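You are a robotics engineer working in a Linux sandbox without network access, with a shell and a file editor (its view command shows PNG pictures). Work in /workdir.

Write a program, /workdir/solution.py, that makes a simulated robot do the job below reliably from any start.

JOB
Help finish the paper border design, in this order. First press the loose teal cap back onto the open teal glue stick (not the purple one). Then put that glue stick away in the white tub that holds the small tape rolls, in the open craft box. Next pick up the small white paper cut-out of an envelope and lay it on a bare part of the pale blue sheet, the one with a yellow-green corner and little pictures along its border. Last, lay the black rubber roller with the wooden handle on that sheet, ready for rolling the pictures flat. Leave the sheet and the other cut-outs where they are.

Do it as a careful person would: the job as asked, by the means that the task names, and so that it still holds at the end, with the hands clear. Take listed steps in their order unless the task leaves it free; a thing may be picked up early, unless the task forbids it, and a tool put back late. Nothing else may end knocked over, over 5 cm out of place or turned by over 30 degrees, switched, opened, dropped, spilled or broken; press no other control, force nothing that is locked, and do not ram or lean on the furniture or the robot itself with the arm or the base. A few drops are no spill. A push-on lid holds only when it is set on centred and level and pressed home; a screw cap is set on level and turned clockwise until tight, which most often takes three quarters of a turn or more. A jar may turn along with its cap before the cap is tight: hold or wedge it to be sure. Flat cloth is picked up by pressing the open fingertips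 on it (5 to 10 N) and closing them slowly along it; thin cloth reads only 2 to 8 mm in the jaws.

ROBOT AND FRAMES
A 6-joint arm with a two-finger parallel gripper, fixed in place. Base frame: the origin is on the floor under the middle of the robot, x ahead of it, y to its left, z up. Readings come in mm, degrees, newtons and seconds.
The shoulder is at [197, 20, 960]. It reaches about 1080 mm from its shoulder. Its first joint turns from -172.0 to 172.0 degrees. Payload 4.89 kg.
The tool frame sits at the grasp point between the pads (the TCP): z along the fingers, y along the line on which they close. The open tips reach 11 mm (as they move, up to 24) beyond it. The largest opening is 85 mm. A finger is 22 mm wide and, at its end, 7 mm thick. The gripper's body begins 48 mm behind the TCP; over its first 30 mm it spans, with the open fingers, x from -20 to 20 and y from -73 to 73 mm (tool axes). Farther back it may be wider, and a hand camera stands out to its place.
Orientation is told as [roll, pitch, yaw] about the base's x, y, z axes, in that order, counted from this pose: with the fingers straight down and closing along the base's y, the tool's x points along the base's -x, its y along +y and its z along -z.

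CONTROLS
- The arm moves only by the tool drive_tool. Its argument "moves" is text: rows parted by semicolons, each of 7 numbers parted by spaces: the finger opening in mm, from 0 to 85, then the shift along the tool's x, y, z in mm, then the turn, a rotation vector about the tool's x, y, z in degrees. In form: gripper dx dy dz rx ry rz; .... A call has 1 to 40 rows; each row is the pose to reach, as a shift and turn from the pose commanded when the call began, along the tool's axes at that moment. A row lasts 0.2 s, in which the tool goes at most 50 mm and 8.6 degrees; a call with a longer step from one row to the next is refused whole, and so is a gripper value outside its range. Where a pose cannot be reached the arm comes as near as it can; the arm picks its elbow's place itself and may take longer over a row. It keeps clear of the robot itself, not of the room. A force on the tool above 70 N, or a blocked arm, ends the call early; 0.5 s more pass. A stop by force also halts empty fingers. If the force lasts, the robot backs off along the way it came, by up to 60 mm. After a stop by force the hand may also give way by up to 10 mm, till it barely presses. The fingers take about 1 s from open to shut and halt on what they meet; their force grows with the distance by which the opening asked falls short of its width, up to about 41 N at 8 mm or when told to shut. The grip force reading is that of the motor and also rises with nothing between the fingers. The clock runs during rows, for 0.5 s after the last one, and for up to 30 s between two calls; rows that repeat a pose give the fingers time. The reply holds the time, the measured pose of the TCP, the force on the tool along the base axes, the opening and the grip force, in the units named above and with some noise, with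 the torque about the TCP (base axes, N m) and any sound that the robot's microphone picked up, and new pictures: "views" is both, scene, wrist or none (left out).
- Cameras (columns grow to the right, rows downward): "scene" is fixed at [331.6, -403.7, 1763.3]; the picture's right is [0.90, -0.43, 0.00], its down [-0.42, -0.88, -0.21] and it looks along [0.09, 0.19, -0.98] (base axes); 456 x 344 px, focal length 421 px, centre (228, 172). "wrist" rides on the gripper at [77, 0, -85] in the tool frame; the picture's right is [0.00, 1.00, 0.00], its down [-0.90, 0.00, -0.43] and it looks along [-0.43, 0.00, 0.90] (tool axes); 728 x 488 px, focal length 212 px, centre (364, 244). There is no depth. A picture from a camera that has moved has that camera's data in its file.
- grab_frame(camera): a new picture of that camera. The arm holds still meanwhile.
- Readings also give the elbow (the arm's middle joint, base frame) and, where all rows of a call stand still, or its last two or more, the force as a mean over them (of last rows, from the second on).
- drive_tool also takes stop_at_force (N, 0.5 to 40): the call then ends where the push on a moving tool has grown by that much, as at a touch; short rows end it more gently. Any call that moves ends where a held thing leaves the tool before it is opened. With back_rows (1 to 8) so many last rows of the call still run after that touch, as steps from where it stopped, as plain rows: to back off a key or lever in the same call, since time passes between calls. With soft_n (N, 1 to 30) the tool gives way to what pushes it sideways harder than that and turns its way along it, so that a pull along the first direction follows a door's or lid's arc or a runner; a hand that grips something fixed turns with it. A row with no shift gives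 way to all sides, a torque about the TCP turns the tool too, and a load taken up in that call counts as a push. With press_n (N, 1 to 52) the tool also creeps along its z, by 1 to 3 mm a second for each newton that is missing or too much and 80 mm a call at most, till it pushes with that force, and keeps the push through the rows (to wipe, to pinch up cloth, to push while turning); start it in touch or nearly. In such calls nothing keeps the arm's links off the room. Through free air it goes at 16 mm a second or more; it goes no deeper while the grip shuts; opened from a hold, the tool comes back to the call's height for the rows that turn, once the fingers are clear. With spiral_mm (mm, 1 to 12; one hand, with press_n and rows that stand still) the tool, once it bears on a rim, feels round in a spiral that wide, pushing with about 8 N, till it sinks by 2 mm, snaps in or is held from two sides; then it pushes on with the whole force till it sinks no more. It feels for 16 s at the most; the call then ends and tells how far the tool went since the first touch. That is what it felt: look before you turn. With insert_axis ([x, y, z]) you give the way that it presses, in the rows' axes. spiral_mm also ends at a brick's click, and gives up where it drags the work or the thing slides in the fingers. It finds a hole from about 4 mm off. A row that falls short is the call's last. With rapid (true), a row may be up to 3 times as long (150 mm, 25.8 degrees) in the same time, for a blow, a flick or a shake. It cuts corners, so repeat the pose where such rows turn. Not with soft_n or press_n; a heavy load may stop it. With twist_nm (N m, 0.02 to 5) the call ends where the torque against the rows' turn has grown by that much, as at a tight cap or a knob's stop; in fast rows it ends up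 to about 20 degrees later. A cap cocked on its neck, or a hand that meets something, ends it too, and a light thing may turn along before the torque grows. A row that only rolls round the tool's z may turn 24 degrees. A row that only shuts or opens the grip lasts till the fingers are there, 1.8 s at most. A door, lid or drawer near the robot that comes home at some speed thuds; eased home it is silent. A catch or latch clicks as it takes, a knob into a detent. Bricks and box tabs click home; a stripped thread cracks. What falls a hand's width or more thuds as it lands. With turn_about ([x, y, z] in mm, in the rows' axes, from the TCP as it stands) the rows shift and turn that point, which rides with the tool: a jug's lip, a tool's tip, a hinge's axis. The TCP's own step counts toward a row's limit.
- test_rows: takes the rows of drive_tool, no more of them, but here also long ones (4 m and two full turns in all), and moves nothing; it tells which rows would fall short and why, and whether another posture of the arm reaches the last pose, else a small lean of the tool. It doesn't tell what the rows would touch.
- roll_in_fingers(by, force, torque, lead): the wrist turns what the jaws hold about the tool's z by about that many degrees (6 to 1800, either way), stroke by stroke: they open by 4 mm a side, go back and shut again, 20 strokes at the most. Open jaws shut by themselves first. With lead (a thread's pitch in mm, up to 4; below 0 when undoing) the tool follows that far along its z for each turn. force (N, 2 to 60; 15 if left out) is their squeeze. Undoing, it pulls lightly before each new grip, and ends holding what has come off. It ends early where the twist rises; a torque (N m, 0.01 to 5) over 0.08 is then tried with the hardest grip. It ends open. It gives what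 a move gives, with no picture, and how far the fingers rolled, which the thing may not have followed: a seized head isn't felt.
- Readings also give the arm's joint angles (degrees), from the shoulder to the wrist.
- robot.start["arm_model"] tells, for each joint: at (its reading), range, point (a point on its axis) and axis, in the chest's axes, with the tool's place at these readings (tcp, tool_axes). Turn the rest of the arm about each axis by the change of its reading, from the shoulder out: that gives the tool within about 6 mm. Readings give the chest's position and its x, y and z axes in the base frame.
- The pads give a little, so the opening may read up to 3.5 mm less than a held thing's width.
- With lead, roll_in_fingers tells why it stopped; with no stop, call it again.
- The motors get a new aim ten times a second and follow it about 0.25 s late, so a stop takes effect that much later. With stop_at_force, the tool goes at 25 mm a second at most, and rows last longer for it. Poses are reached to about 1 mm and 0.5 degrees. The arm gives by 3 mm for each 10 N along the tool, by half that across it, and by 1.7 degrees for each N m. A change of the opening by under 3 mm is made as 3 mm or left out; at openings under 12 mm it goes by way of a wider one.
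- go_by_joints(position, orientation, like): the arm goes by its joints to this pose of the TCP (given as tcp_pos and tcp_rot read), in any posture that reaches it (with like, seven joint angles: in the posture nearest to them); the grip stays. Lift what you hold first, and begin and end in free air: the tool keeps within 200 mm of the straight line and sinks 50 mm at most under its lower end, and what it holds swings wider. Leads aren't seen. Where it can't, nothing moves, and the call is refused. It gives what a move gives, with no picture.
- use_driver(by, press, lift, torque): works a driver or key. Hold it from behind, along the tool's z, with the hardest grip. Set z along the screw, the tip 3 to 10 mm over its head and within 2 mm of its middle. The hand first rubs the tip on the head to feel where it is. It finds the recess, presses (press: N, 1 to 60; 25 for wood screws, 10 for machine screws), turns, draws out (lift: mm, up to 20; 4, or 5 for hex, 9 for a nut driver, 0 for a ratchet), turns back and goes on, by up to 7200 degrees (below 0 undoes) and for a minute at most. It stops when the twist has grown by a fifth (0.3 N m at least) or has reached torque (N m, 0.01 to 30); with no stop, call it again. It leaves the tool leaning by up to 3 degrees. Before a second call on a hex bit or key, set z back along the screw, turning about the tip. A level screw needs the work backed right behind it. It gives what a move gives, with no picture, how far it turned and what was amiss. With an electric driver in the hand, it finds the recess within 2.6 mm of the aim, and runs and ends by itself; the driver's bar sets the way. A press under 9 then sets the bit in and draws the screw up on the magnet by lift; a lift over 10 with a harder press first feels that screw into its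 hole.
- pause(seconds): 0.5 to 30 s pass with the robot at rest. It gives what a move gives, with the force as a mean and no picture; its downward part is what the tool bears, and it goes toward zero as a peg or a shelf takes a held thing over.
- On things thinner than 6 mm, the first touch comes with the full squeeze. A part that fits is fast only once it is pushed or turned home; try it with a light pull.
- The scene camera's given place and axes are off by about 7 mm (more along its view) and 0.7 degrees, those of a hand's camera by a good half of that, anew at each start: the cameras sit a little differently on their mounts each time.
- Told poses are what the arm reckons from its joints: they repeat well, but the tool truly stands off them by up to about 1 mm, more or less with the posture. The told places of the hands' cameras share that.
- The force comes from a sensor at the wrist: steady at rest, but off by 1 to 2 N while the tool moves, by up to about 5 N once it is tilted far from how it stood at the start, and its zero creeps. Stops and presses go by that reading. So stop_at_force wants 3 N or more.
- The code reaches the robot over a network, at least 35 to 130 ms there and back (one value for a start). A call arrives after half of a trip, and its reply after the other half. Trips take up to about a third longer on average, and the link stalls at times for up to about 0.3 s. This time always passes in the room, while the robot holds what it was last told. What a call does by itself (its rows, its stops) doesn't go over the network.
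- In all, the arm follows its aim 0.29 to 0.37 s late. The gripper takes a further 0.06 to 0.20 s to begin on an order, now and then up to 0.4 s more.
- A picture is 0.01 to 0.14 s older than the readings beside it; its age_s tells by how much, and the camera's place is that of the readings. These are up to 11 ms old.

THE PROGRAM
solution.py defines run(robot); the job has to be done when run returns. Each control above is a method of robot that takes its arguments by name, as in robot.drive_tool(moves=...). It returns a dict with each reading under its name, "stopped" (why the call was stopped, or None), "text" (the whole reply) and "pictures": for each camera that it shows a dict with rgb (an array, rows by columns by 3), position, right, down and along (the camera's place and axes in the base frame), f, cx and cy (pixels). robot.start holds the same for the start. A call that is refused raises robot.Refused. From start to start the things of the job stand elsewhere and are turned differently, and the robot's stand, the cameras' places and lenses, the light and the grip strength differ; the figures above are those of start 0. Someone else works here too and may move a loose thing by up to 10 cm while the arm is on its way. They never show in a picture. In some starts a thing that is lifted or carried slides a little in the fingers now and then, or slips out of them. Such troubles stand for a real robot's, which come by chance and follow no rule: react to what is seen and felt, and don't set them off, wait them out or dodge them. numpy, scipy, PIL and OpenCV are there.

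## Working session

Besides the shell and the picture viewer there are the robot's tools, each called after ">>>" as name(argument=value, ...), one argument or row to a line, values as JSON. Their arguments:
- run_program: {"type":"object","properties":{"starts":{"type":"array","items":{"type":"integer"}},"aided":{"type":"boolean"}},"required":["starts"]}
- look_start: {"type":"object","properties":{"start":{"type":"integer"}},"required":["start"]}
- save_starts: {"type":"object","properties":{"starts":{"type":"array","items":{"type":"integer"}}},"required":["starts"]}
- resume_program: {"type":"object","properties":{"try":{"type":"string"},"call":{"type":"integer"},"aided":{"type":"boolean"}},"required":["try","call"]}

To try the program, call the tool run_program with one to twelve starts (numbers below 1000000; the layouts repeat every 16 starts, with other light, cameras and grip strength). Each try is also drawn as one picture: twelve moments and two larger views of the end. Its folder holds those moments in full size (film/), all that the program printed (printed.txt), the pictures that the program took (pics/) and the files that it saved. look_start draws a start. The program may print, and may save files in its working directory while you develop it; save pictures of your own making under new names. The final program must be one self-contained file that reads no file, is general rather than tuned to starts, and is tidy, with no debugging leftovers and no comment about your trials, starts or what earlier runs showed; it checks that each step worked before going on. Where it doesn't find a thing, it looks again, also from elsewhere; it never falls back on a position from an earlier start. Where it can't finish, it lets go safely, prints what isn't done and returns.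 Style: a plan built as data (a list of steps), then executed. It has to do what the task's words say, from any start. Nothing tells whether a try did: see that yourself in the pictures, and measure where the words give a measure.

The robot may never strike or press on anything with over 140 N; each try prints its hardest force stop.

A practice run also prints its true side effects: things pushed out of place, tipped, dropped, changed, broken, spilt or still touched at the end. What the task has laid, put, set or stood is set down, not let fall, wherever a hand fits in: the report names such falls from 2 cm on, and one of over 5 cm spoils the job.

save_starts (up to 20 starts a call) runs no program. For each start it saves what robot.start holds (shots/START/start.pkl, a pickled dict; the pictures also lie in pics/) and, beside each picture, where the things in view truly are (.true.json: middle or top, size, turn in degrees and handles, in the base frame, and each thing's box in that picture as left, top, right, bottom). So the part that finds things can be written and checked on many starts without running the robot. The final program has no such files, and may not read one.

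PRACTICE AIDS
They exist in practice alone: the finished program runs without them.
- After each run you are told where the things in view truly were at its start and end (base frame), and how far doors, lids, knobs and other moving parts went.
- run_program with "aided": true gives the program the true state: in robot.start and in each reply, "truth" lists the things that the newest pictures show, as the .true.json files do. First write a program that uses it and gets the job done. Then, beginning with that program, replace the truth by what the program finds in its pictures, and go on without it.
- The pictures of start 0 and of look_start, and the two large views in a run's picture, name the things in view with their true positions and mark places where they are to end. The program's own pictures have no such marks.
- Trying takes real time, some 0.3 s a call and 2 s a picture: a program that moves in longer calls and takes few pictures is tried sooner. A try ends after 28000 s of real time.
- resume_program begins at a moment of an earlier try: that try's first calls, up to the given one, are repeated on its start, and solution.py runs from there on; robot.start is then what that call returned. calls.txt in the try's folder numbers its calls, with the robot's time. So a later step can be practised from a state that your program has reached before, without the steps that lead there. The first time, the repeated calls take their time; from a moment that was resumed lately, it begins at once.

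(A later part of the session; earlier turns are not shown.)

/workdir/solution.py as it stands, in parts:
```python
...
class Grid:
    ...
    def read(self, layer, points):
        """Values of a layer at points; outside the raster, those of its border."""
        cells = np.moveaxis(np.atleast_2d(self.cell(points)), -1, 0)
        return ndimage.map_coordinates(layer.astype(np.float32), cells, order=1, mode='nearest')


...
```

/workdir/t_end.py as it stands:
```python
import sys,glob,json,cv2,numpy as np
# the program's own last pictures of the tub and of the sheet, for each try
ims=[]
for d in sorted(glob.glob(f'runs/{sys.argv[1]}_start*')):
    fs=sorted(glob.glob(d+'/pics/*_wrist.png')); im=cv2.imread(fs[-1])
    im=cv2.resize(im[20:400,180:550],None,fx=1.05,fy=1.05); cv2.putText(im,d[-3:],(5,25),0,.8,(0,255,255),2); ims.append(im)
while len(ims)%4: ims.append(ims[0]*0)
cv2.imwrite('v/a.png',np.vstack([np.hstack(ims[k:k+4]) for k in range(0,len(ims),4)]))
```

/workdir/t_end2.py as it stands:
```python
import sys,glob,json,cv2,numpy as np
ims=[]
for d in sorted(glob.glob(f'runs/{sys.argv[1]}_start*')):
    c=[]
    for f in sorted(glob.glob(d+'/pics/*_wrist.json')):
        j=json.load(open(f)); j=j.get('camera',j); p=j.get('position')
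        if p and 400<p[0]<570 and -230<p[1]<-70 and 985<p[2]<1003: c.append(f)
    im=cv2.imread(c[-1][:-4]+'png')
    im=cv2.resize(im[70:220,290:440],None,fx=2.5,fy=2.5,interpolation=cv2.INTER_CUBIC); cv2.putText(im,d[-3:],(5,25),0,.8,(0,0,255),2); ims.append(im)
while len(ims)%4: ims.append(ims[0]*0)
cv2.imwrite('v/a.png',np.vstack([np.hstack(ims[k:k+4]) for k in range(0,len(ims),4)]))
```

View /workdir/v/a.png

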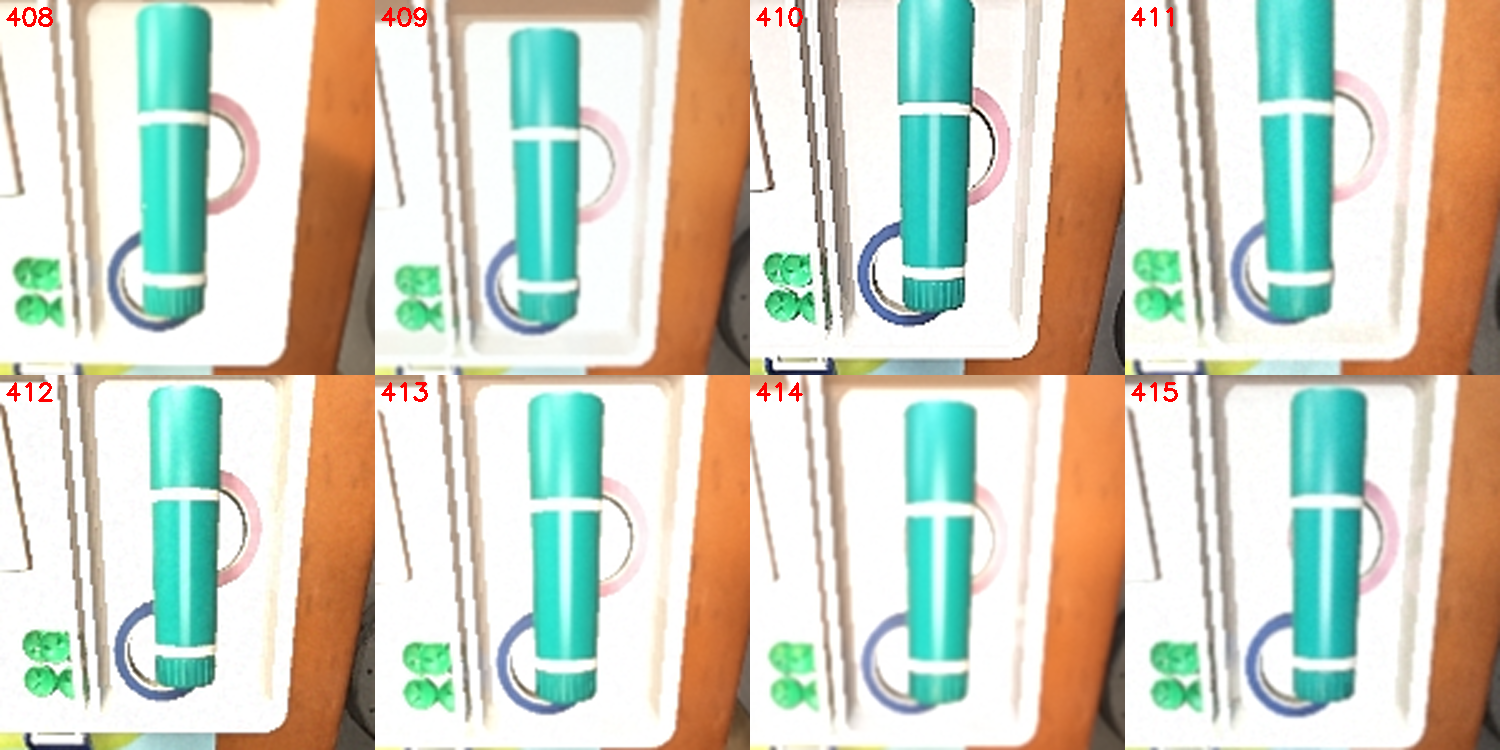

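>>> run_program(
  starts=[512,513,514,515,516,517,518,519],
)

```text
start 512: the program ran to its end; ended at 290 s after 89 calls; force stops 0; side effects: none; picture: runs/039_start512/film.png
truly, at the start (base frame, mm): glue stick middle [485.0, -355.0, 796.0], turned -90.0 degrees; tape tub middle [483.0, -97.0, 777.0], turned -86.0 degrees; envelope cut-out middle [715.0, -304.0, 750.0], its own corners [[702.0, -277.0, 750.0], [695.0, -328.0, 751.0], [728.0, -333.0, 751.0], [735.0, -281.0, 750.0]], 100% lying open; border sheet middle [563.0, 106.0, 750.0], its own corners [[446.0, 238.0, 750.0], [464.0, -41.0, 750.0], [680.0, -26.0, 750.0], [662.0, 252.0, 750.0]], 100% lying open; rubber roller middle [485.0, -561.0, 762.0], turned -152.0 degrees; glue stick cap middle [462.0, -405.0, 832.0], turned -90.0 degrees; glue stick middle [462.0, -405.0, 796.0], turned -90.0 degrees; glue stick paste middle [485.0, -355.0, 797.0], slid to -0.0 (shut 0.0, open 48.0); roller drum middle [426.0, -592.0, 766.0], turned to 2.9 degrees (shut 0.0, open 360.0); cap cut-out middle [591.0, -406.0, 750.0], its own corners [[582.0, -389.0, 750.0], [584.0, -429.0, 751.0], [604.0, -402.0, 750.0], [598.0, -391.0, 750.0]], 100% lying open; box lid middle [548.0, -228.0, 769.0], turned to 188.0 degrees (shut 0.0, open 188.0); shoe cut-out middle [635.0, -371.0, 750.0], its own corners [[620.0, -358.0, 750.0], [637.0, -395.0, 751.0], [647.0, -361.0, 750.0], [639.0, -349.0, 750.0]], 100% lying open; clock cut-out middle [649.0, -427.0, 750.0], its own corners [[638.0, -410.0, 750.0], [631.0, -431.0, 751.0], [659.0, -442.0, 751.0], [665.0, -417.0, 750.0]], 100% lying open; paper tape roll middle [475.0, -107.0, 765.0], turned -90.0 degrees
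truly, at the end (base frame, mm): glue stick middle [481.0, -96.0, 785.0], turned 3.0 degrees; tape tub middle [484.0, -97.0, 777.0], turned -86.0 degrees; envelope cut-out middle [595.0, 146.0, 751.0], its own corners [[621.0, 129.0, 750.0], [600.0, 177.0, 752.0], [569.0, 164.0, 752.0], [590.0, 115.0, 750.0]], 100% lying open; border sheet middle [563.0, 106.0, 750.0], its own corners [[446.0, 238.0, 750.0], [464.0, -41.0, 750.0], [680.0, -26.0, 750.0], [662.0, 252.0, 750.0]], 100% lying open; rubber roller middle [530.0, 122.0, 763.0], turned -80.0 degrees; tulip vase cut-out middle [461.0, 176.0, 751.0], its own corners [[452.0, 198.0, 751.0], [454.0, 157.0, 750.0], [471.0, 160.0, 752.0], [466.0, 198.0, 750.0]], 100% lying open; laptop cut-out middle [473.0, 228.0, 751.0], its own corners [[449.0, 238.0, 750.0], [449.0, 213.0, 751.0], [505.0, 228.0, 750.0], [501.0, 242.0, 750.0]], 100% lying open; desk cut-out middle [555.0, 240.0, 751.0], its own corners [[519.0, 243.0, 750.0], [526.0, 234.0, 751.0], [580.0, 237.0, 751.0], [589.0, 247.0, 750.0]], 100% lying open; jacket cut-out middle [465.0, 126.0, 751.0], its own corners [[455.0, 143.0, 751.0], [459.0, 109.0, 750.0], [477.0, 120.0, 750.0], [480.0, 139.0, 752.0]], 100% lying open; roller drum middle [542.0, 56.0, 766.0], turned to 2.4 degrees (shut 0.0, open 360.0); book cut-out middle [464.0, 86.0, 751.0], its own corners [[456.0, 93.0, 751.0], [463.0, 75.0, 750.0], [473.0, 83.0, 750.0], [467.0, 99.0, 751.0]], 100% lying open; backpack cut-out middle [628.0, 237.0, 751.0], its own corners [[597.0, 248.0, 750.0], [616.0, 221.0, 751.0], [651.0, 225.0, 751.0], [656.0, 252.0, 751.0]], 100% lying open; paint marker cap middle [714.0, 35.0, 864.0], turned -56.0 degrees; coffee cup cut-out middle [472.0, 43.0, 751.0], its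 own corners [[461.0, 50.0, 751.0], [466.0, 36.0, 751.0], [479.0, 35.0, 751.0], [481.0, 49.0, 751.0]], 100% lying open; whiteboard marker cap middle [730.0, 41.0, 871.0], turned -152.0 degrees; box latch middle [533.0, -13.0, 779.0], turned to 128.0 degrees (shut 0.0, open 128.0)
truly, parts that move: glue stick paste slides from 0 (shut) to 48 (open) mm: -0 at the start, -0 to -0 on the way, 0 at the end; roller drum turns from 0 (shut) to 360 (open) degrees: 2.9 at the start, 2.4 to 2.9 on the way, 2.4 at the end; box lid turns from 0 (shut) to 188 (open) degrees: 188 at the start, 188 to 188 on the way, 188 at the end; binder clip jaw turns from 0 (shut) to 35 (open) degrees: -0 at the start, -0 to -0 on the way, -0 at the end; glue stick wheel turns from 0 (shut) to 2880 (open) degrees: -0 at the start, -0 to 1.9 on the way, -0 at the end; glue stick wheel turns from 0 (shut) to 2880 (open) degrees: -0 at the start, -0 to -0 on the way, -0 at the end; glue stick wheel turns from 0 (shut) to 2880 (open) degrees: -0 at the start, -0 to 1.9 on the way, 1.9 at the end; box latch turns from 0 (shut) to 128 (open) degrees: 128 at the start, 128 to 128 on the way, 128 at the end
Done: look over the table.
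Done: press the cap onto the teal glue stick.
Done: put the glue stick in the tape tub.
Done: lay the envelope on the sheet.
Done: lay the roller on the sheet.

start 513: the program ran to its end; ended at 287 s after 88 calls; force stops 0; side effects: none; picture: runs/039_start513/film.png
truly, at the start (base frame, mm): glue stick middle [435.0, -405.0, 796.0], turned -90.0 degrees; tape tub middle [433.0, -147.0, 777.0], turned -86.0 degrees; envelope cut-out middle [665.0, -354.0, 750.0], its own corners [[652.0, -327.0, 750.0], [645.0, -378.0, 751.0], [678.0, -383.0, 751.0], [685.0, -331.0, 750.0]], 100% lying open; border sheet middle [513.0, 56.0, 750.0], its own corners [[396.0, 188.0, 750.0], [414.0, -91.0, 750.0], [630.0, -76.0, 750.0], [612.0, 202.0, 750.0]], 100% lying open; rubber roller middle [422.0, -564.0, 762.0], turned 111.0 degrees; felt pen cap middle [708.0, 1.0, 886.0], turned 139.0 degrees; felt pen cap middle [719.0, -17.0, 894.0], turned 89.0 degrees; whiteboard marker cap middle [680.0, -9.0, 871.0], turned -152.0 degrees; permanent marker cap middle [680.0, -27.0, 877.0], turned -90.0 degrees; paint marker cap middle [664.0, -15.0, 864.0], turned -56.0 degrees; felt pen cap middle [719.0, -35.0, 888.0], turned 39.0 degrees; gel pen cap middle [708.0, -53.0, 882.0], turned -8.0 degrees; ballpoint pen cap middle [694.0, -63.0, 876.0], turned -53.0 degrees; highlighter cap middle [664.0, -35.0, 848.0], turned 59.0 degrees; pencil middle [676.0, -61.0, 840.0], turned -100.0 degrees; felt pen middle [701.0, -5.0, 826.0], turned 139.0 degrees
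truly, at the end (base frame, mm): glue stick middle [436.0, -146.0, 785.0], turned 2.0 degrees; tape tub middle [434.0, -147.0, 777.0], turned -86.0 degrees; envelope cut-out middle [541.0, 107.0, 751.0], its own corners [[566.0, 89.0, 751.0], [547.0, 138.0, 752.0], [516.0, 126.0, 752.0], [535.0, 77.0, 751.0]], 100% lying open; border sheet middle [513.0, 56.0, 750.0], its own corners [[396.0, 188.0, 750.0], [414.0, -91.0, 750.0], [630.0, -76.0, 750.0], [612.0, 202.0, 750.0]], 100% lying open; rubber roller middle [481.0, 72.0, 763.0], turned -80.0 degrees; tulip vase cut-out middle [411.0, 126.0, 751.0], its own corners [[402.0, 148.0, 751.0], [404.0, 107.0, 750.0], [421.0, 110.0, 752.0], [416.0, 148.0, 750.0]], 100% lying open; laptop cut-out middle [423.0, 178.0, 751.0], its own corners [[399.0, 188.0, 750.0], [400.0, 163.0, 751.0], [455.0, 178.0, 750.0], [451.0, 192.0, 750.0]], 100% lying open; desk cut-out middle [505.0, 190.0, 751.0], its own corners [[469.0, 192.0, 750.0], [476.0, 184.0, 751.0], [530.0, 187.0, 751.0], [539.0, 197.0, 750.0]], 100% lying open; jacket cut-out middle [415.0, 75.0, 751.0], its own corners [[405.0, 93.0, 751.0], [409.0, 59.0, 750.0], [427.0, 70.0, 750.0], [430.0, 89.0, 752.0]], 100% lying open; roller drum middle [493.0, 6.0, 766.0], turned to 4.7 degrees (shut 0.0, open 360.0); book cut-out middle [414.0, 36.0, 751.0], its own corners [[406.0, 43.0, 751.0], [413.0, 25.0, 750.0], [423.0, 33.0, 750.0], [417.0, 49.0, 751.0]], 100% lying open; backpack cut-out middle [578.0, 187.0, 751.0], its own corners [[547.0, 198.0, 750.0], [566.0, 171.0, 751.0], [601.0, 175.0, 751.0], [606.0, 202.0, 751.0]], 100% lying open; paint marker cap middle [664.0, -15.0, 864.0], turned -56.0 degrees; coffee cup cut-out middle [422.0, -7.0, 751.0], its own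 corners [[411.0, 0.0, 751.0], [416.0, -14.0, 751.0], [429.0, -15.0, 751.0], [431.0, -1.0, 751.0]], 100% lying open; whiteboard marker cap middle [680.0, -9.0, 871.0], turned -152.0 degrees; permanent marker cap middle [680.0, -27.0, 877.0], turned -90.0 degrees
truly, parts that move: box lid turns from 0 (shut) to 188 (open) degrees: 188 at the start, 188 to 188 on the way, 188 at the end; roller drum turns from 0 (shut) to 360 (open) degrees: 2.9 at the start, 2.9 to 5.2 on the way, 4.7 at the end; glue stick paste slides from 0 (shut) to 48 (open) mm: -0 at the start, -0 to -0 on the way, 0 at the end; glue stick wheel turns from 0 (shut) to 2880 (open) degrees: -0 at the start, -0 to -0 on the way, -0 at the end; glue stick wheel turns from 0 (shut) to 2880 (open) degrees: -0 at the start, -0 to -0 on the way, -0 at the end; glue stick wheel turns from 0 (shut) to 2880 (open) degrees: -0 at the start, -0 to -0 on the way, -0 at the end; box latch turns from 0 (shut) to 128 (open) degrees: 128 at the start, 128 to 128 on the way, 128 at the end; binder clip jaw turns from 0 (shut) to 35 (open) degrees: -0 at the start, -0 to -0 on the way, -0 at the end
Done: look over the table.
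Done: press the cap onto the teal glue stick.
Done: put the glue stick in the tape tub.
Done: lay the envelope on the sheet.
Done: lay the roller on the sheet.

start 514: the program ran to its end; ended at 588 s after 199 calls; force stops 0; side effects: none; picture: runs/039_start514/film.png
truly, at the start (base frame, mm): glue stick middle [535.0, -455.0, 796.0], turned -90.0 degrees; tape tub middle [533.0, -197.0, 777.0], turned -86.0 degrees; envelope cut-out middle [765.0, -404.0, 750.0], its own corners [[752.0, -377.0, 750.0], [745.0, -428.0, 751.0], [778.0, -433.0, 751.0], [785.0, -381.0, 750.0]], 100% lying open; border sheet middle [613.0, 6.0, 750.0], its own corners [[496.0, 138.0, 750.0], [514.0, -141.0, 750.0], [730.0, -126.0, 750.0], [712.0, 152.0, 750.0]], 100% lying open; rubber roller middle [660.0, -792.0, 762.0], turned 130.0 degrees; paint marker cap middle [764.0, -65.0, 864.0], turned -56.0 degrees; permanent marker cap middle [780.0, -76.0, 877.0], turned -90.0 degrees; box latch middle [583.0, -113.0, 779.0], turned to 128.0 degrees (shut 0.0, open 128.0); whiteboard marker cap middle [780.0, -59.0, 871.0], turned -152.0 degrees; highlighter cap middle [764.0, -85.0, 848.0], turned 59.0 degrees; ballpoint pen cap middle [794.0, -113.0, 876.0], turned -53.0 degrees; gel pen cap middle [808.0, -103.0, 882.0], turned -8.0 degrees; felt pen cap middle [808.0, -49.0, 886.0], turned 139.0 degrees; button middle [581.0, -143.0, 765.0], turned 160.0 degrees; felt pen cap middle [819.0, -66.0, 894.0], turned 89.0 degrees; felt pen cap middle [819.0, -85.0, 888.0], turned 39.0 degrees
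truly, at the end (base frame, mm): glue stick middle [533.0, -195.0, 785.0], turned 3.0 degrees; tape tub middle [534.0, -197.0, 777.0], turned -86.0 degrees; envelope cut-out middle [639.0, 59.0, 751.0], its own corners [[660.0, 37.0, 750.0], [651.0, 88.0, 752.0], [617.0, 82.0, 752.0], [627.0, 31.0, 750.0]], 100% lying open; border sheet middle [613.0, 6.0, 750.0], its own corners [[496.0, 138.0, 750.0], [515.0, -141.0, 750.0], [730.0, -126.0, 750.0], [712.0, 152.0, 750.0]], 100% lying open; rubber roller middle [579.0, 25.0, 763.0], turned -81.0 degrees; laptop cut-out middle [523.0, 128.0, 751.0], its own corners [[499.0, 138.0, 750.0], [499.0, 113.0, 751.0], [555.0, 128.0, 750.0], [551.0, 142.0, 750.0]], 100% lying open; tulip vase cut-out middle [511.0, 76.0, 751.0], its own corners [[502.0, 98.0, 751.0], [504.0, 57.0, 750.0], [521.0, 60.0, 752.0], [516.0, 98.0, 750.0]], 100% lying open; desk cut-out middle [605.0, 140.0, 751.0], its own corners [[569.0, 143.0, 750.0], [576.0, 134.0, 751.0], [630.0, 137.0, 751.0], [639.0, 147.0, 750.0]], 100% lying open; jacket cut-out middle [515.0, 26.0, 751.0], its own corners [[505.0, 43.0, 751.0], [509.0, 9.0, 750.0], [527.0, 20.0, 750.0], [530.0, 39.0, 752.0]], 100% lying open; roller drum middle [590.0, -41.0, 766.0], turned to 119.0 degrees (shut 0.0, open 360.0); book cut-out middle [514.0, -14.0, 751.0], its own corners [[506.0, -7.0, 751.0], [513.0, -25.0, 750.0], [523.0, -17.0, 750.0], [517.0, -1.0, 751.0]], 100% lying open; backpack cut-out middle [678.0, 137.0, 751.0], its own corners [[647.0, 148.0, 750.0], [666.0, 121.0, 751.0], [701.0, 125.0, 751.0], [706.0, 152.0, 751.0]], 100% lying open; paint marker cap middle [764.0, -65.0, 864.0], turned -56.0 degrees; coffee cup cut-out middle [522.0, -56.0, 751.0], its own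 corners [[511.0, -50.0, 751.0], [516.0, -64.0, 751.0], [529.0, -65.0, 751.0], [531.0, -51.0, 751.0]], 100% lying open; whiteboard marker cap middle [780.0, -59.0, 871.0], turned -152.0 degrees; permanent marker cap middle [780.0, -76.0, 877.0], turned -90.0 degrees
truly, parts that move: box latch turns from 0 (shut) to 128 (open) degrees: 128 at the start, 128 to 128 on the way, 128 at the end; box lid turns from 0 (shut) to 188 (open) degrees: 188 at the start, 188 to 188 on the way, 188 at the end; binder clip jaw turns from 0 (shut) to 35 (open) degrees: -0 at the start, -0 to -0 on the way, -0 at the end; roller drum turns from 0 (shut) to 360 (open) degrees: 2.9 at the start, 2.9 to 119.4 on the way, 119 at the end; glue stick paste slides from 0 (shut) to 48 (open) mm: -0 at the start, -0 to -0 on the way, 0 at the end; glue stick wheel turns from 0 (shut) to 2880 (open) degrees: -0 at the start, -0 to -0 on the way, -0 at the end; glue stick wheel turns from 0 (shut) to 2880 (open) degrees: -0 at the start, -0 to -0 on the way, 0 at the end; glue stick wheel turns from 0 (shut) to 2880 (open) degrees: -0 at the start, -0 to -0 on the way, -0 at the end
Done: look over the table.
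Trouble: a move ended early: stopped in row 10: the held thing left the tool; the commanded pose is now the measured one.
Trouble: the cap is not in the fingers.
Trouble: a move ended early: stopped in row 18: the held thing left the tool; the commanded pose is now the measured one.
Trouble: the cap is not in the fingers.
Trouble: the cap does not come to stand.
Done: press the cap onto the teal glue stick.
Done: put the glue stick in the tape tub.
Done: lay the envelope on the sheet.
Trouble: a move ended early: stopped in row 6: the held thing left the tool; the commanded pose is now the measured one.
Trouble: the roller is not in the fingers.
Done: lay the roller on the sheet.

start 515: the program ran to its end; ended at 393 s after 125 calls; force stops 0; side effects: none; picture: runs/039_start515/film.png
truly, at the start (base frame, mm): glue stick middle [535.0, -355.0, 796.0], turned -90.0 degrees; tape tub middle [533.0, -97.0, 777.0], turned -86.0 degrees; envelope cut-out middle [765.0, -304.0, 750.0], its own corners [[752.0, -277.0, 750.0], [745.0, -328.0, 751.0], [778.0, -333.0, 751.0], [785.0, -281.0, 750.0]], 100% lying open; border sheet middle [613.0, 106.0, 750.0], its own corners [[496.0, 238.0, 750.0], [514.0, -41.0, 750.0], [730.0, -26.0, 750.0], [712.0, 252.0, 750.0]], 100% lying open; rubber roller middle [557.0, -576.0, 762.0], turned -141.0 degrees; glue stick cap middle [512.0, -405.0, 832.0], turned -90.0 degrees; glue stick middle [512.0, -405.0, 796.0], turned -90.0 degrees; glue stick paste middle [535.0, -355.0, 797.0], slid to -0.0 (shut 0.0, open 48.0); glue stick wheel middle [535.0, -355.0, 756.0], turned to -0.0 degrees (shut 0.0, open 2880.0); roller drum middle [505.0, -618.0, 766.0], turned to 2.9 degrees (shut 0.0, open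 360.0); box lid middle [598.0, -228.0, 769.0], turned to 188.0 degrees (shut 0.0, open 188.0)
truly, at the end (base frame, mm): glue stick middle [536.0, -95.0, 785.0], turned 4.0 degrees; tape tub middle [534.0, -97.0, 777.0], turned -86.0 degrees; envelope cut-out middle [638.0, 157.0, 751.0], its own corners [[662.0, 139.0, 750.0], [644.0, 188.0, 752.0], [612.0, 176.0, 752.0], [630.0, 127.0, 750.0]], 100% lying open; border sheet middle [613.0, 106.0, 750.0], its own corners [[496.0, 238.0, 750.0], [515.0, -41.0, 750.0], [730.0, -26.0, 750.0], [711.0, 252.0, 750.0]], 100% lying open; rubber roller middle [578.0, 123.0, 763.0], turned -70.0 degrees; tulip vase cut-out middle [511.0, 176.0, 751.0], its own corners [[502.0, 198.0, 751.0], [504.0, 157.0, 750.0], [521.0, 160.0, 752.0], [516.0, 198.0, 750.0]], 100% lying open; laptop cut-out middle [524.0, 228.0, 751.0], its own corners [[499.0, 238.0, 750.0], [500.0, 213.0, 751.0], [555.0, 228.0, 750.0], [551.0, 242.0, 750.0]], 100% lying open; jacket cut-out middle [515.0, 125.0, 751.0], its own corners [[505.0, 143.0, 751.0], [509.0, 108.0, 750.0], [526.0, 120.0, 750.0], [530.0, 139.0, 752.0]], 100% lying open; desk cut-out middle [605.0, 240.0, 751.0], its own corners [[569.0, 243.0, 750.0], [576.0, 234.0, 751.0], [631.0, 237.0, 751.0], [639.0, 247.0, 750.0]], 100% lying open; roller drum middle [601.0, 60.0, 766.0], turned to 160.7 degrees (shut 0.0, open 360.0); book cut-out middle [514.0, 86.0, 751.0], its own corners [[506.0, 93.0, 751.0], [513.0, 75.0, 750.0], [523.0, 83.0, 750.0], [517.0, 99.0, 751.0]], 100% lying open; backpack cut-out middle [678.0, 237.0, 751.0], its own corners [[647.0, 248.0, 750.0], [666.0, 221.0, 751.0], [701.0, 225.0, 751.0], [706.0, 252.0, 751.0]], 100% lying open; coffee cup cut-out middle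 [522.0, 43.0, 751.0], its own corners [[511.0, 50.0, 751.0], [516.0, 36.0, 751.0], [529.0, 35.0, 751.0], [531.0, 49.0, 751.0]], 100% lying open; paint marker cap middle [764.0, 35.0, 864.0], turned -56.0 degrees; box latch middle [583.0, -13.0, 779.0], turned to 128.0 degrees (shut 0.0, open 128.0); whiteboard marker cap middle [780.0, 41.0, 871.0], turned -152.0 degrees
truly, parts that move: glue stick paste slides from 0 (shut) to 48 (open) mm: -0 at the start, -0 to -0 on the way, 0 at the end; glue stick wheel turns from 0 (shut) to 2880 (open) degrees: -0 at the start, -0 to 0.1 on the way, -0 at the end; roller drum turns from 0 (shut) to 360 (open) degrees: 2.9 at the start, 2.9 to 160.7 on the way, 160.7 at the end; box lid turns from 0 (shut) to 188 (open) degrees: 188 at the start, 188 to 188 on the way, 188 at the end; binder clip jaw turns from 0 (shut) to 35 (open) degrees: -0 at the start, -0 to -0 on the way, -0 at the end; glue stick wheel turns from 0 (shut) to 2880 (open) degrees: -0 at the start, -0 to -0 on the way, -0 at the end; glue stick wheel turns from 0 (shut) to 2880 (open) degrees: -0 at the start, -0 to 0.1 on the way, 0.1 at the end; box latch turns from 0 (shut) to 128 (open) degrees: 128 at the start, 128 to 128 on the way, 128 at the end
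Done: look over the table.
Done: press the cap onto the teal glue stick.
Done: put the glue stick in the tape tub.
Done: lay the envelope on the sheet.
Trouble: a move ended early: stopped in row 5: the held thing left the tool; the commanded pose is now the measured one.
Trouble: the roller is not in the fingers.
Trouble: a move ended early: stopped in row 8: the held thing left the tool; the commanded pose is now the measured one.
Trouble: the roller is not in the fingers.
Trouble: a move ended early: stopped in row 20: the held thing left the tool; the commanded pose is now the measured one.
Trouble: the roller is not in the fingers.
Trouble: a move ended early: stopped in row 5: the held thing left the tool; the commanded pose is now the measured one.
Trouble: the roller is not in the fingers.
Done: lay the roller on the sheet.

start 516: the program ran to its end; ended at 304 s after 99 calls; force stops 0; side effects: none; picture: runs/039_start516/film.png
truly, at the start (base frame, mm): glue stick middle [535.0, -405.0, 796.0], turned -90.0 degrees; tape tub middle [533.0, -147.0, 777.0], turned -86.0 degrees; envelope cut-out middle [765.0, -354.0, 750.0], its own corners [[752.0, -327.0, 750.0], [745.0, -378.0, 751.0], [778.0, -383.0, 751.0], [785.0, -331.0, 750.0]], 100% lying open; border sheet middle [613.0, 56.0, 750.0], its own corners [[496.0, 188.0, 750.0], [514.0, -91.0, 750.0], [730.0, -76.0, 750.0], [712.0, 202.0, 750.0]], 100% lying open; rubber roller middle [624.0, -743.0, 762.0], turned 124.0 degrees; glue stick cap middle [512.0, -455.0, 832.0], turned -90.0 degrees; glue stick middle [512.0, -455.0, 796.0], turned -90.0 degrees; glue stick paste middle [535.0, -405.0, 797.0], slid to -0.0 (shut 0.0, open 48.0); glue stick wheel middle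 [512.0, -455.0, 756.0], turned to -0.0 degrees (shut 0.0, open 2880.0); glue stick wheel middle [535.0, -405.0, 756.0], turned to -0.0 degrees (shut 0.0, open 2880.0); box lid middle [598.0, -278.0, 769.0], turned to 188.0 degrees (shut 0.0, open 188.0); cap cut-out middle [641.0, -456.0, 750.0], its own corners [[632.0, -439.0, 750.0], [634.0, -479.0, 751.0], [654.0, -452.0, 750.0], [648.0, -441.0, 750.0]], 100% lying open; shoe cut-out middle [685.0, -421.0, 750.0], its own corners [[670.0, -408.0, 750.0], [687.0, -445.0, 751.0], [697.0, -411.0, 750.0], [689.0, -399.0, 750.0]], 100% lying open; paper tape roll middle [525.0, -157.0, 765.0], turned -90.0 degrees; clock cut-out middle [699.0, -477.0, 750.0], its own corners [[688.0, -460.0, 750.0], [681.0, -481.0, 751.0], [709.0, -492.0, 751.0], [715.0, -467.0, 750.0]], 100% lying open; eraser middle [612.0, -165.0, 763.0], turned -82.0 degrees
truly, at the end (base frame, mm): glue stick middle [537.0, -145.0, 785.0], turned 0.0 degrees; tape tub middle [533.0, -147.0, 777.0], turned -86.0 degrees; envelope cut-out middle [643.0, 100.0, 751.0], its own corners [[666.0, 81.0, 751.0], [650.0, 131.0, 752.0], [618.0, 120.0, 752.0], [634.0, 70.0, 751.0]], 100% lying open; border sheet middle [613.0, 56.0, 750.0], its own corners [[496.0, 188.0, 750.0], [514.0, -90.0, 750.0], [730.0, -76.0, 750.0], [712.0, 202.0, 750.0]], 100% lying open; rubber roller middle [580.0, 78.0, 763.0], turned -80.0 degrees; laptop cut-out middle [523.0, 178.0, 751.0], its own corners [[499.0, 188.0, 750.0], [499.0, 163.0, 751.0], [555.0, 178.0, 750.0], [551.0, 192.0, 750.0]], 100% lying open; desk cut-out middle [605.0, 190.0, 751.0], its own corners [[569.0, 193.0, 750.0], [576.0, 184.0, 751.0], [630.0, 187.0, 751.0], [639.0, 197.0, 750.0]], 100%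 lying open; tulip vase cut-out middle [511.0, 126.0, 751.0], its own corners [[502.0, 148.0, 751.0], [504.0, 107.0, 750.0], [521.0, 110.0, 752.0], [516.0, 148.0, 750.0]], 100% lying open; jacket cut-out middle [515.0, 76.0, 751.0], its own corners [[505.0, 93.0, 751.0], [509.0, 59.0, 750.0], [527.0, 70.0, 750.0], [530.0, 89.0, 752.0]], 100% lying open; roller drum middle [591.0, 12.0, 766.0], turned to 98.4 degrees (shut 0.0, open 360.0); book cut-out middle [514.0, 36.0, 751.0], its own corners [[506.0, 43.0, 751.0], [513.0, 25.0, 750.0], [523.0, 33.0, 750.0], [517.0, 49.0, 751.0]], 100% lying open; backpack cut-out middle [678.0, 187.0, 751.0], its own corners [[647.0, 198.0, 750.0], [666.0, 171.0, 751.0], [701.0, 175.0, 751.0], [706.0, 202.0, 751.0]], 100% lying open; coffee cup cut-out middle [522.0, -6.0, 751.0], its own corners [[511.0, 0.0, 751.0], [516.0, -14.0, 751.0], [529.0, -15.0, 751.0], [531.0, -1.0, 751.0]], 100% lying open; highlighter cap middle [764.0, -35.0, 848.0], turned 59.0 degrees; whiteboard marker middle [780.0, -9.0, 818.0], turned -152.0 degrees; felt pen middle [801.0, -5.0, 826.0], turned 139.0 degrees
truly, parts that move: glue stick paste slides from 0 (shut) to 48 (open) mm: -0 at the start, -0 to -0 on the way, 0 at the end; glue stick wheel turns from 0 (shut) to 2880 (open) degrees: -0 at the start, -0 to -0 on the way, -0 at the end; glue stick wheel turns from 0 (shut) to 2880 (open) degrees: -0 at the start, -0 to -0 on the way, 0 at the end; box lid turns from 0 (shut) to 188 (open) degrees: 188 at the start, 188 to 188 on the way, 188 at the end; roller drum turns from 0 (shut) to 360 (open) degrees: 2.9 at the start, 2.9 to 98.4 on the way, 98.4 at the end; glue stick wheel turns from 0 (shut) to 2880 (open) degrees: -0 at the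 start, -0 to -0 on the way, -0 at the end; box latch turns from 0 (shut) to 128 (open) degrees: 128 at the start, 128 to 128 on the way, 128 at the end; binder clip jaw turns from 0 (shut) to 35 (open) degrees: -0 at the start, -0 to -0 on the way, -0 at the end
Done: look over the table.
Done: press the cap onto the teal glue stick.
Done: put the glue stick in the tape tub.
Done: lay the envelope on the sheet.
Trouble: a move ended early: stopped in row 6: the held thing left the tool; the commanded pose is now the measured one.
Trouble: the roller is not in the fingers.
Done: lay the roller on the sheet.

start 517: the program ran to its end; ended at 284 s after 89 calls; force stops 0; side effects: none; picture: runs/039_start517/film.png
truly, at the start (base frame, mm): glue stick middle [435.0, -355.0, 796.0], turned -90.0 degrees; tape tub middle [433.0, -97.0, 777.0], turned -86.0 degrees; envelope cut-out middle [665.0, -304.0, 750.0], its own corners [[652.0, -277.0, 750.0], [645.0, -328.0, 751.0], [678.0, -333.0, 751.0], [685.0, -281.0, 750.0]], 100% lying open; border sheet middle [513.0, 106.0, 750.0], its own corners [[396.0, 238.0, 750.0], [414.0, -41.0, 750.0], [630.0, -26.0, 750.0], [612.0, 252.0, 750.0]], 100% lying open; rubber roller middle [423.0, -680.0, 762.0], turned -70.0 degrees; permanent marker cap middle [680.0, 24.0, 877.0], turned -90.0 degrees; felt pen cap middle [719.0, 34.0, 894.0], turned 89.0 degrees; ballpoint pen cap middle [694.0, -13.0, 876.0], turned -53.0 degrees; felt pen cap middle [719.0, 15.0, 888.0], turned 39.0 degrees; gel pen cap middle [708.0, -3.0, 882.0], turned -8.0 degrees; whiteboard marker cap middle [680.0, 41.0, 871.0], turned -152.0 degrees; felt pen cap middle [708.0, 51.0, 886.0], turned 139.0 degrees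; paint marker cap middle [664.0, 35.0, 864.0], turned -56.0 degrees; highlighter cap middle [664.0, 15.0, 848.0], turned 59.0 degrees; pencil middle [676.0, -11.0, 840.0], turned -100.0 degrees; permanent marker middle [680.0, 24.0, 821.0], turned -90.0 degrees
truly, at the end (base frame, mm): glue stick middle [430.0, -95.0, 785.0], turned 3.0 degrees; tape tub middle [433.0, -97.0, 777.0], turned -86.0 degrees; envelope cut-out middle [538.0, 151.0, 751.0], its own corners [[558.0, 128.0, 750.0], [551.0, 180.0, 752.0], [517.0, 176.0, 752.0], [525.0, 123.0, 750.0]], 100% lying open; border sheet middle [513.0, 106.0, 750.0], its own corners [[396.0, 238.0, 750.0], [414.0, -41.0, 750.0], [630.0, -26.0, 750.0], [612.0, 252.0, 750.0]], 100% lying open; rubber roller middle [479.0, 122.0, 763.0], turned -81.0 degrees; paint marker cap middle [664.0, 35.0, 864.0], turned -56.0 degrees; box latch middle [483.0, -13.0, 779.0], turned to 128.0 degrees (shut 0.0, open 128.0); permanent marker cap middle [680.0, 24.0, 877.0], turned -90.0 degrees; whiteboard marker cap middle [680.0, 41.0, 871.0], turned -152.0 degrees; highlighter cap middle [664.0, 15.0, 848.0], turned 59.0 degrees; roller drum middle [490.0, 56.0, 766.0], turned to 3.3 degrees (shut 0.0, open 360.0); glue stick wheel middle [427.0, -54.0, 785.0], turned to 0.0 degrees (shut 0.0, open 2880.0); ballpoint pen cap middle [694.0, -13.0, 876.0], turned -53.0 degrees; button middle [481.0, -43.0, 765.0], turned 160.0 degrees; button middle [496.0, -42.0, 762.0], turned -100.0 degrees; felt pen cap middle [708.0, 51.0, 886.0], turned 139.0 degrees
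truly, parts that move: box lid turns from 0 (shut) to 188 (open) degrees: 188 at the start, 188 to 188 on the way, 188 at the end; glue stick paste slides from 0 (shut) to 48 (open) mm: -0 at the start, -0 to -0 on the way, 0 at the end; binder clip jaw turns from 0 (shut) to 35 (open) degrees: -0 at the start, -0 to -0 on the way, -0 at the end; roller drum turns from 0 (shut) to 360 (open) degrees: 2.9 at the start, 2.9 to 3.6 on the way, 3.3 at the end; glue stick wheel turns from 0 (shut) to 2880 (open) degrees: -0 at the start, -0 to -0 on the way, 0 at the end; glue stick wheel turns from 0 (shut) to 2880 (open) degrees: -0 at the start, -0 to -0 on the way, -0 at the end; glue stick wheel turns from 0 (shut) to 2880 (open) degrees: -0 at the start, -0 to -0 on the way, 0 at the end; box latch turns from 0 (shut) to 128 (open) degrees: 128 at the start, 128 to 128 on the way, 128 at the end
Done: look over the table.
Done: press the cap onto the teal glue stick.
Done: put the glue stick in the tape tub.
Done: lay the envelope on the sheet.
Done: lay the roller on the sheet.

start 518: the program ran to its end; ended at 278 s after 88 calls; force stops 0; side effects: none; picture: runs/039_start518/film.png
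truly, at the start (base frame, mm): glue stick middle [535.0, -405.0, 796.0], turned -90.0 degrees; tape tub middle [533.0, -147.0, 777.0], turned -86.0 degrees; envelope cut-out middle [765.0, -354.0, 750.0], its own corners [[752.0, -327.0, 750.0], [745.0, -378.0, 751.0], [778.0, -383.0, 751.0], [785.0, -331.0, 750.0]], 100% lying open; border sheet middle [613.0, 56.0, 750.0], its own corners [[496.0, 188.0, 750.0], [514.0, -91.0, 750.0], [730.0, -76.0, 750.0], [712.0, 202.0, 750.0]], 100% lying open; rubber roller middle [615.0, -590.0, 762.0], turned 102.0 degrees; jacket cut-out middle [515.0, 76.0, 751.0], its own corners [[505.0, 93.0, 751.0], [509.0, 59.0, 750.0], [527.0, 70.0, 750.0], [530.0, 89.0, 752.0]], 100% lying open; tulip vase cut-out middle [511.0, 126.0, 751.0], its own corners [[502.0, 148.0, 751.0], [504.0, 107.0, 750.0], [521.0, 110.0, 752.0], [516.0, 148.0, 750.0]], 100% lying open; book cut-out middle [514.0, 36.0, 751.0], its own corners [[506.0, 43.0, 751.0], [513.0, 25.0, 750.0], [523.0, 33.0, 750.0], [517.0, 49.0, 751.0]], 100% lying open; laptop cut-out middle [523.0, 178.0, 751.0], its own corners [[499.0, 188.0, 750.0], [499.0, 163.0, 751.0], [555.0, 178.0, 750.0], [551.0, 192.0, 750.0]], 100% lying open; coffee cup cut-out middle [522.0, -7.0, 751.0], its own corners [[511.0, 0.0, 751.0], [516.0, -14.0, 751.0], [529.0, -15.0, 751.0], [531.0, -1.0, 751.0]], 100% lying open; box latch middle [583.0, -63.0, 779.0], turned to 128.0 degrees (shut 0.0, open 128.0); paint marker cap middle [764.0, -15.0, 864.0], turned -56.0 degrees; desk cut-out middle [605.0, 190.0, 751.0], its own corners [[569.0, 193.0, 750.0], [576.0, 184.0, 751.0], [630.0, 187.0, 751.0], [639.0, 197.0, 750.0]], 100% lying open; whiteboard marker cap middle [780.0, -9.0,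 871.0], turned -152.0 degrees; permanent marker cap middle [780.0, -26.0, 877.0], turned -90.0 degrees; highlighter cap middle [764.0, -35.0, 848.0], turned 59.0 degrees
truly, at the end (base frame, mm): glue stick middle [535.0, -145.0, 785.0], turned 3.0 degrees; tape tub middle [533.0, -147.0, 777.0], turned -86.0 degrees; envelope cut-out middle [640.0, 112.0, 751.0], its own corners [[665.0, 94.0, 750.0], [647.0, 143.0, 752.0], [615.0, 131.0, 752.0], [633.0, 82.0, 750.0]], 100% lying open; border sheet middle [613.0, 56.0, 750.0], its own corners [[496.0, 188.0, 750.0], [515.0, -91.0, 750.0], [730.0, -76.0, 750.0], [712.0, 202.0, 750.0]], 100% lying open; rubber roller middle [578.0, 79.0, 763.0], turned -80.0 degrees; laptop cut-out middle [523.0, 178.0, 751.0], its own corners [[499.0, 188.0, 750.0], [499.0, 163.0, 751.0], [555.0, 178.0, 750.0], [551.0, 192.0, 750.0]], 100% lying open; tulip vase cut-out middle [511.0, 126.0, 751.0], its own corners [[502.0, 148.0, 751.0], [504.0, 107.0, 750.0], [521.0, 110.0, 752.0], [516.0, 148.0, 750.0]], 100% lying open; desk cut-out middle [605.0, 190.0, 751.0], its own corners [[569.0, 193.0, 750.0], [576.0, 184.0, 751.0], [630.0, 187.0, 751.0], [639.0, 197.0, 750.0]], 100% lying open; jacket cut-out middle [515.0, 76.0, 751.0], its own corners [[505.0, 93.0, 751.0], [509.0, 59.0, 750.0], [527.0, 70.0, 750.0], [530.0, 89.0, 752.0]], 100% lying open; roller drum middle [590.0, 13.0, 766.0], turned to 3.5 degrees (shut 0.0, open 360.0); book cut-out middle [514.0, 36.0, 751.0], its own corners [[506.0, 43.0, 751.0], [513.0, 25.0, 750.0], [523.0, 33.0, 750.0], [517.0, 49.0, 751.0]], 100% lying open; backpack cut-out middle [678.0, 187.0, 751.0], its own corners [[647.0, 198.0, 750.0], [666.0, 171.0, 751.0], [701.0, 175.0, 751.0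], [706.0, 202.0, 751.0]], 100% lying open; paint marker cap middle [764.0, -15.0, 864.0], turned -56.0 degrees; coffee cup cut-out middle [522.0, -7.0, 751.0], its own corners [[511.0, 0.0, 751.0], [516.0, -14.0, 751.0], [529.0, -15.0, 751.0], [531.0, -1.0, 751.0]], 100% lying open; whiteboard marker cap middle [780.0, -9.0, 871.0], turned -152.0 degrees; box latch middle [583.0, -63.0, 779.0], turned to 128.0 degrees (shut 0.0, open 128.0)
truly, parts that move: box latch turns from 0 (shut) to 128 (open) degrees: 128 at the start, 128 to 128 on the way, 128 at the end; box lid turns from 0 (shut) to 188 (open) degrees: 188 at the start, 188 to 188 on the way, 188 at the end; glue stick paste slides from 0 (shut) to 48 (open) mm: -0 at the start, -0 to -0 on the way, 0 at the end; roller drum turns from 0 (shut) to 360 (open) degrees: 2.9 at the start, 2.9 to 3.5 on the way, 3.5 at the end; glue stick wheel turns from 0 (shut) to 2880 (open) degrees: -0 at the start, -0 to -0 on the way, -0 at the end; glue stick wheel turns from 0 (shut) to 2880 (open) degrees: -0 at the start, -0 to -0 on the way, 0 at the end; glue stick wheel turns from 0 (shut) to 2880 (open) degrees: -0 at the start, -0 to -0 on the way, -0 at the end; binder clip jaw turns from 0 (shut) to 35 (open) degrees: -0 at the start, -0 to -0 on the way, -0 at the end
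Done: look over the table.
Done: press the cap onto the teal glue stick.
Done: put the glue stick in the tape tub.
Done: lay the envelope on the sheet.
Done: lay the roller on the sheet.

start 519: the program ran to its end; ended at 288 s after 89 calls; force stops 0; side effects: none; picture: runs/039_start519/film.png
truly, at the start (base frame, mm): glue stick middle [485.0, -405.0, 796.0], turned -90.0 degrees; tape tub middle [483.0, -147.0, 777.0], turned -86.0 degrees; envelope cut-out middle [715.0, -354.0, 750.0], its own corners [[702.0, -327.0, 750.0], [695.0, -378.0, 751.0], [728.0, -383.0, 751.0], [735.0, -331.0, 750.0]], 100% lying open; border sheet middle [563.0, 56.0, 750.0], its own corners [[446.0, 188.0, 750.0], [464.0, -91.0, 750.0], [680.0, -76.0, 750.0], [662.0, 202.0, 750.0]], 100% lying open; rubber roller middle [539.0, -632.0, 762.0], turned -124.0 degrees; glue stick cap middle [462.0, -455.0, 832.0], turned -90.0 degrees; glue stick paste middle [485.0, -405.0, 797.0], slid to -0.0 (shut 0.0, open 48.0); glue stick middle [462.0, -455.0, 796.0], turned -90.0 degrees; box lid middle [548.0, -278.0, 769.0], turned to 188.0 degrees (shut 0.0, open 188.0); cap cut-out middle [591.0, -456.0, 750.0], its own corners [[582.0, -439.0, 750.0], [584.0, -479.0, 751.0], [604.0, -452.0, 750.0], [598.0, -441.0, 750.0]], 100% lying open; shoe cut-out middle [635.0, -421.0, 750.0], its own corners [[620.0, -408.0, 750.0], [637.0, -445.0, 751.0], [647.0, -411.0, 750.0], [639.0, -399.0, 750.0]], 100% lying open; paper tape roll middle [475.0, -157.0, 765.0], turned -90.0 degrees; clock cut-out middle [649.0, -477.0, 750.0], its own corners [[638.0, -460.0, 750.0], [631.0, -481.0, 751.0], [659.0, -492.0, 751.0], [665.0, -467.0, 750.0]], 100% lying open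; eraser middle [562.0, -165.0, 763.0], turned -82.0 degrees; button tub middle [551.0, -143.0, 777.0], turned -86.0 degrees; compartment box middle [538.0, -143.0, 770.0], turned -86.0 degrees
truly, at the end (base frame, mm): glue stick middle [480.0, -145.0, 785.0], turned 3.0 degrees; tape tub middle [483.0, -147.0, 777.0], turned -86.0 degrees; envelope cut-out middle [590.0, 103.0, 751.0], its own corners [[613.0, 83.0, 750.0], [599.0, 133.0, 752.0], [566.0, 124.0, 752.0], [581.0, 73.0, 750.0]], 100% lying open; border sheet middle [563.0, 56.0, 750.0], its own corners [[446.0, 188.0, 750.0], [464.0, -90.0, 750.0], [679.0, -76.0, 750.0], [661.0, 202.0, 750.0]], 100% lying open; rubber roller middle [530.0, 68.0, 763.0], turned -81.0 degrees; tulip vase cut-out middle [460.0, 126.0, 751.0], its own corners [[452.0, 148.0, 751.0], [453.0, 107.0, 750.0], [471.0, 110.0, 752.0], [465.0, 149.0, 750.0]], 100% lying open; laptop cut-out middle [473.0, 178.0, 751.0], its own corners [[448.0, 188.0, 750.0], [449.0, 163.0, 751.0], [505.0, 178.0, 750.0], [500.0, 192.0, 750.0]], 100% lying open; desk cut-out middle [554.0, 191.0, 751.0], its own corners [[518.0, 193.0, 750.0], [525.0, 185.0, 751.0], [580.0, 188.0, 751.0], [589.0, 197.0, 750.0]], 100% lying open; jacket cut-out middle [465.0, 76.0, 751.0], its own corners [[454.0, 93.0, 751.0], [459.0, 59.0, 750.0], [476.0, 70.0, 750.0], [479.0, 89.0, 752.0]], 100% lying open; roller drum middle [541.0, 1.0, 766.0], turned to 4.9 degrees (shut 0.0, open 360.0); book cut-out middle [463.0, 36.0, 751.0], its own corners [[455.0, 43.0, 751.0], [462.0, 25.0, 750.0], [472.0, 33.0, 750.0], [467.0, 49.0, 751.0]], 100% lying open; backpack cut-out middle [627.0, 187.0, 751.0], its own corners [[596.0, 198.0, 750.0], [616.0, 171.0, 751.0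], [651.0, 175.0, 751.0], [655.0, 202.0, 751.0]], 100% lying open; paint marker cap middle [714.0, -15.0, 864.0], turned -56.0 degrees; coffee cup cut-out middle [471.0, -6.0, 751.0], its own corners [[460.0, 0.0, 751.0], [465.0, -14.0, 751.0], [478.0, -15.0, 751.0], [480.0, -1.0, 751.0]], 100% lying open; whiteboard marker cap middle [730.0, -9.0, 871.0], turned -152.0 degrees; box latch middle [533.0, -63.0, 779.0], turned to 128.0 degrees (shut 0.0, open 128.0)
truly, parts that move: glue stick paste slides from 0 (shut) to 48 (open) mm: -0 at the start, -0 to -0 on the way, 0 at the end; box lid turns from 0 (shut) to 188 (open) degrees: 188 at the start, 188 to 188 on the way, 188 at the end; roller drum turns from 0 (shut) to 360 (open) degrees: 2.9 at the start, 2.9 to 4.9 on the way, 4.9 at the end; glue stick wheel turns from 0 (shut) to 2880 (open) degrees: -0 at the start, -0 to 0.1 on the way, -0 at the end; binder clip jaw turns from 0 (shut) to 35 (open) degrees: -0 at the start, -0 to -0 on the way, -0 at the end; glue stick wheel turns from 0 (shut) to 2880 (open) degrees: -0 at the start, -0 to -0 on the way, -0 at the end; glue stick wheel turns from 0 (shut) to 2880 (open) degrees: -0 at the start, -0 to -0 on the way, 0 at the end; box latch turns from 0 (shut) to 128 (open) degrees: 128 at the start, 128 to 128 on the way, 128 at the end
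Done: look over the table.
Done: press the cap onto the teal glue stick.
Done: put the glue stick in the tape tub.
Done: lay the envelope on the sheet.
Done: lay the roller on the sheet.
```

```bash
cd /workdir && ls -la solution.py && wc -l solution.py && python3 -c "import ast;ast.parse(open('solution.py').read());print('ok')" && python3 t_end.py 039 && cp v/a.png v/end039.png && python3 t_end2.py 039 && cp v/a.png v/tub039.png && ls -la v/end039.png v/tub039.png
```

```text
-rw-r--r-- 1 agent agent 103803 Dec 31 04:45 solution.py
2106 solution.py
ok
-rw-r--r-- 1 agent agent 1744333 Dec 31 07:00 v/end039.png
-rw-r--r-- 1 agent agent 1600536 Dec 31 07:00 v/tub039.png
```

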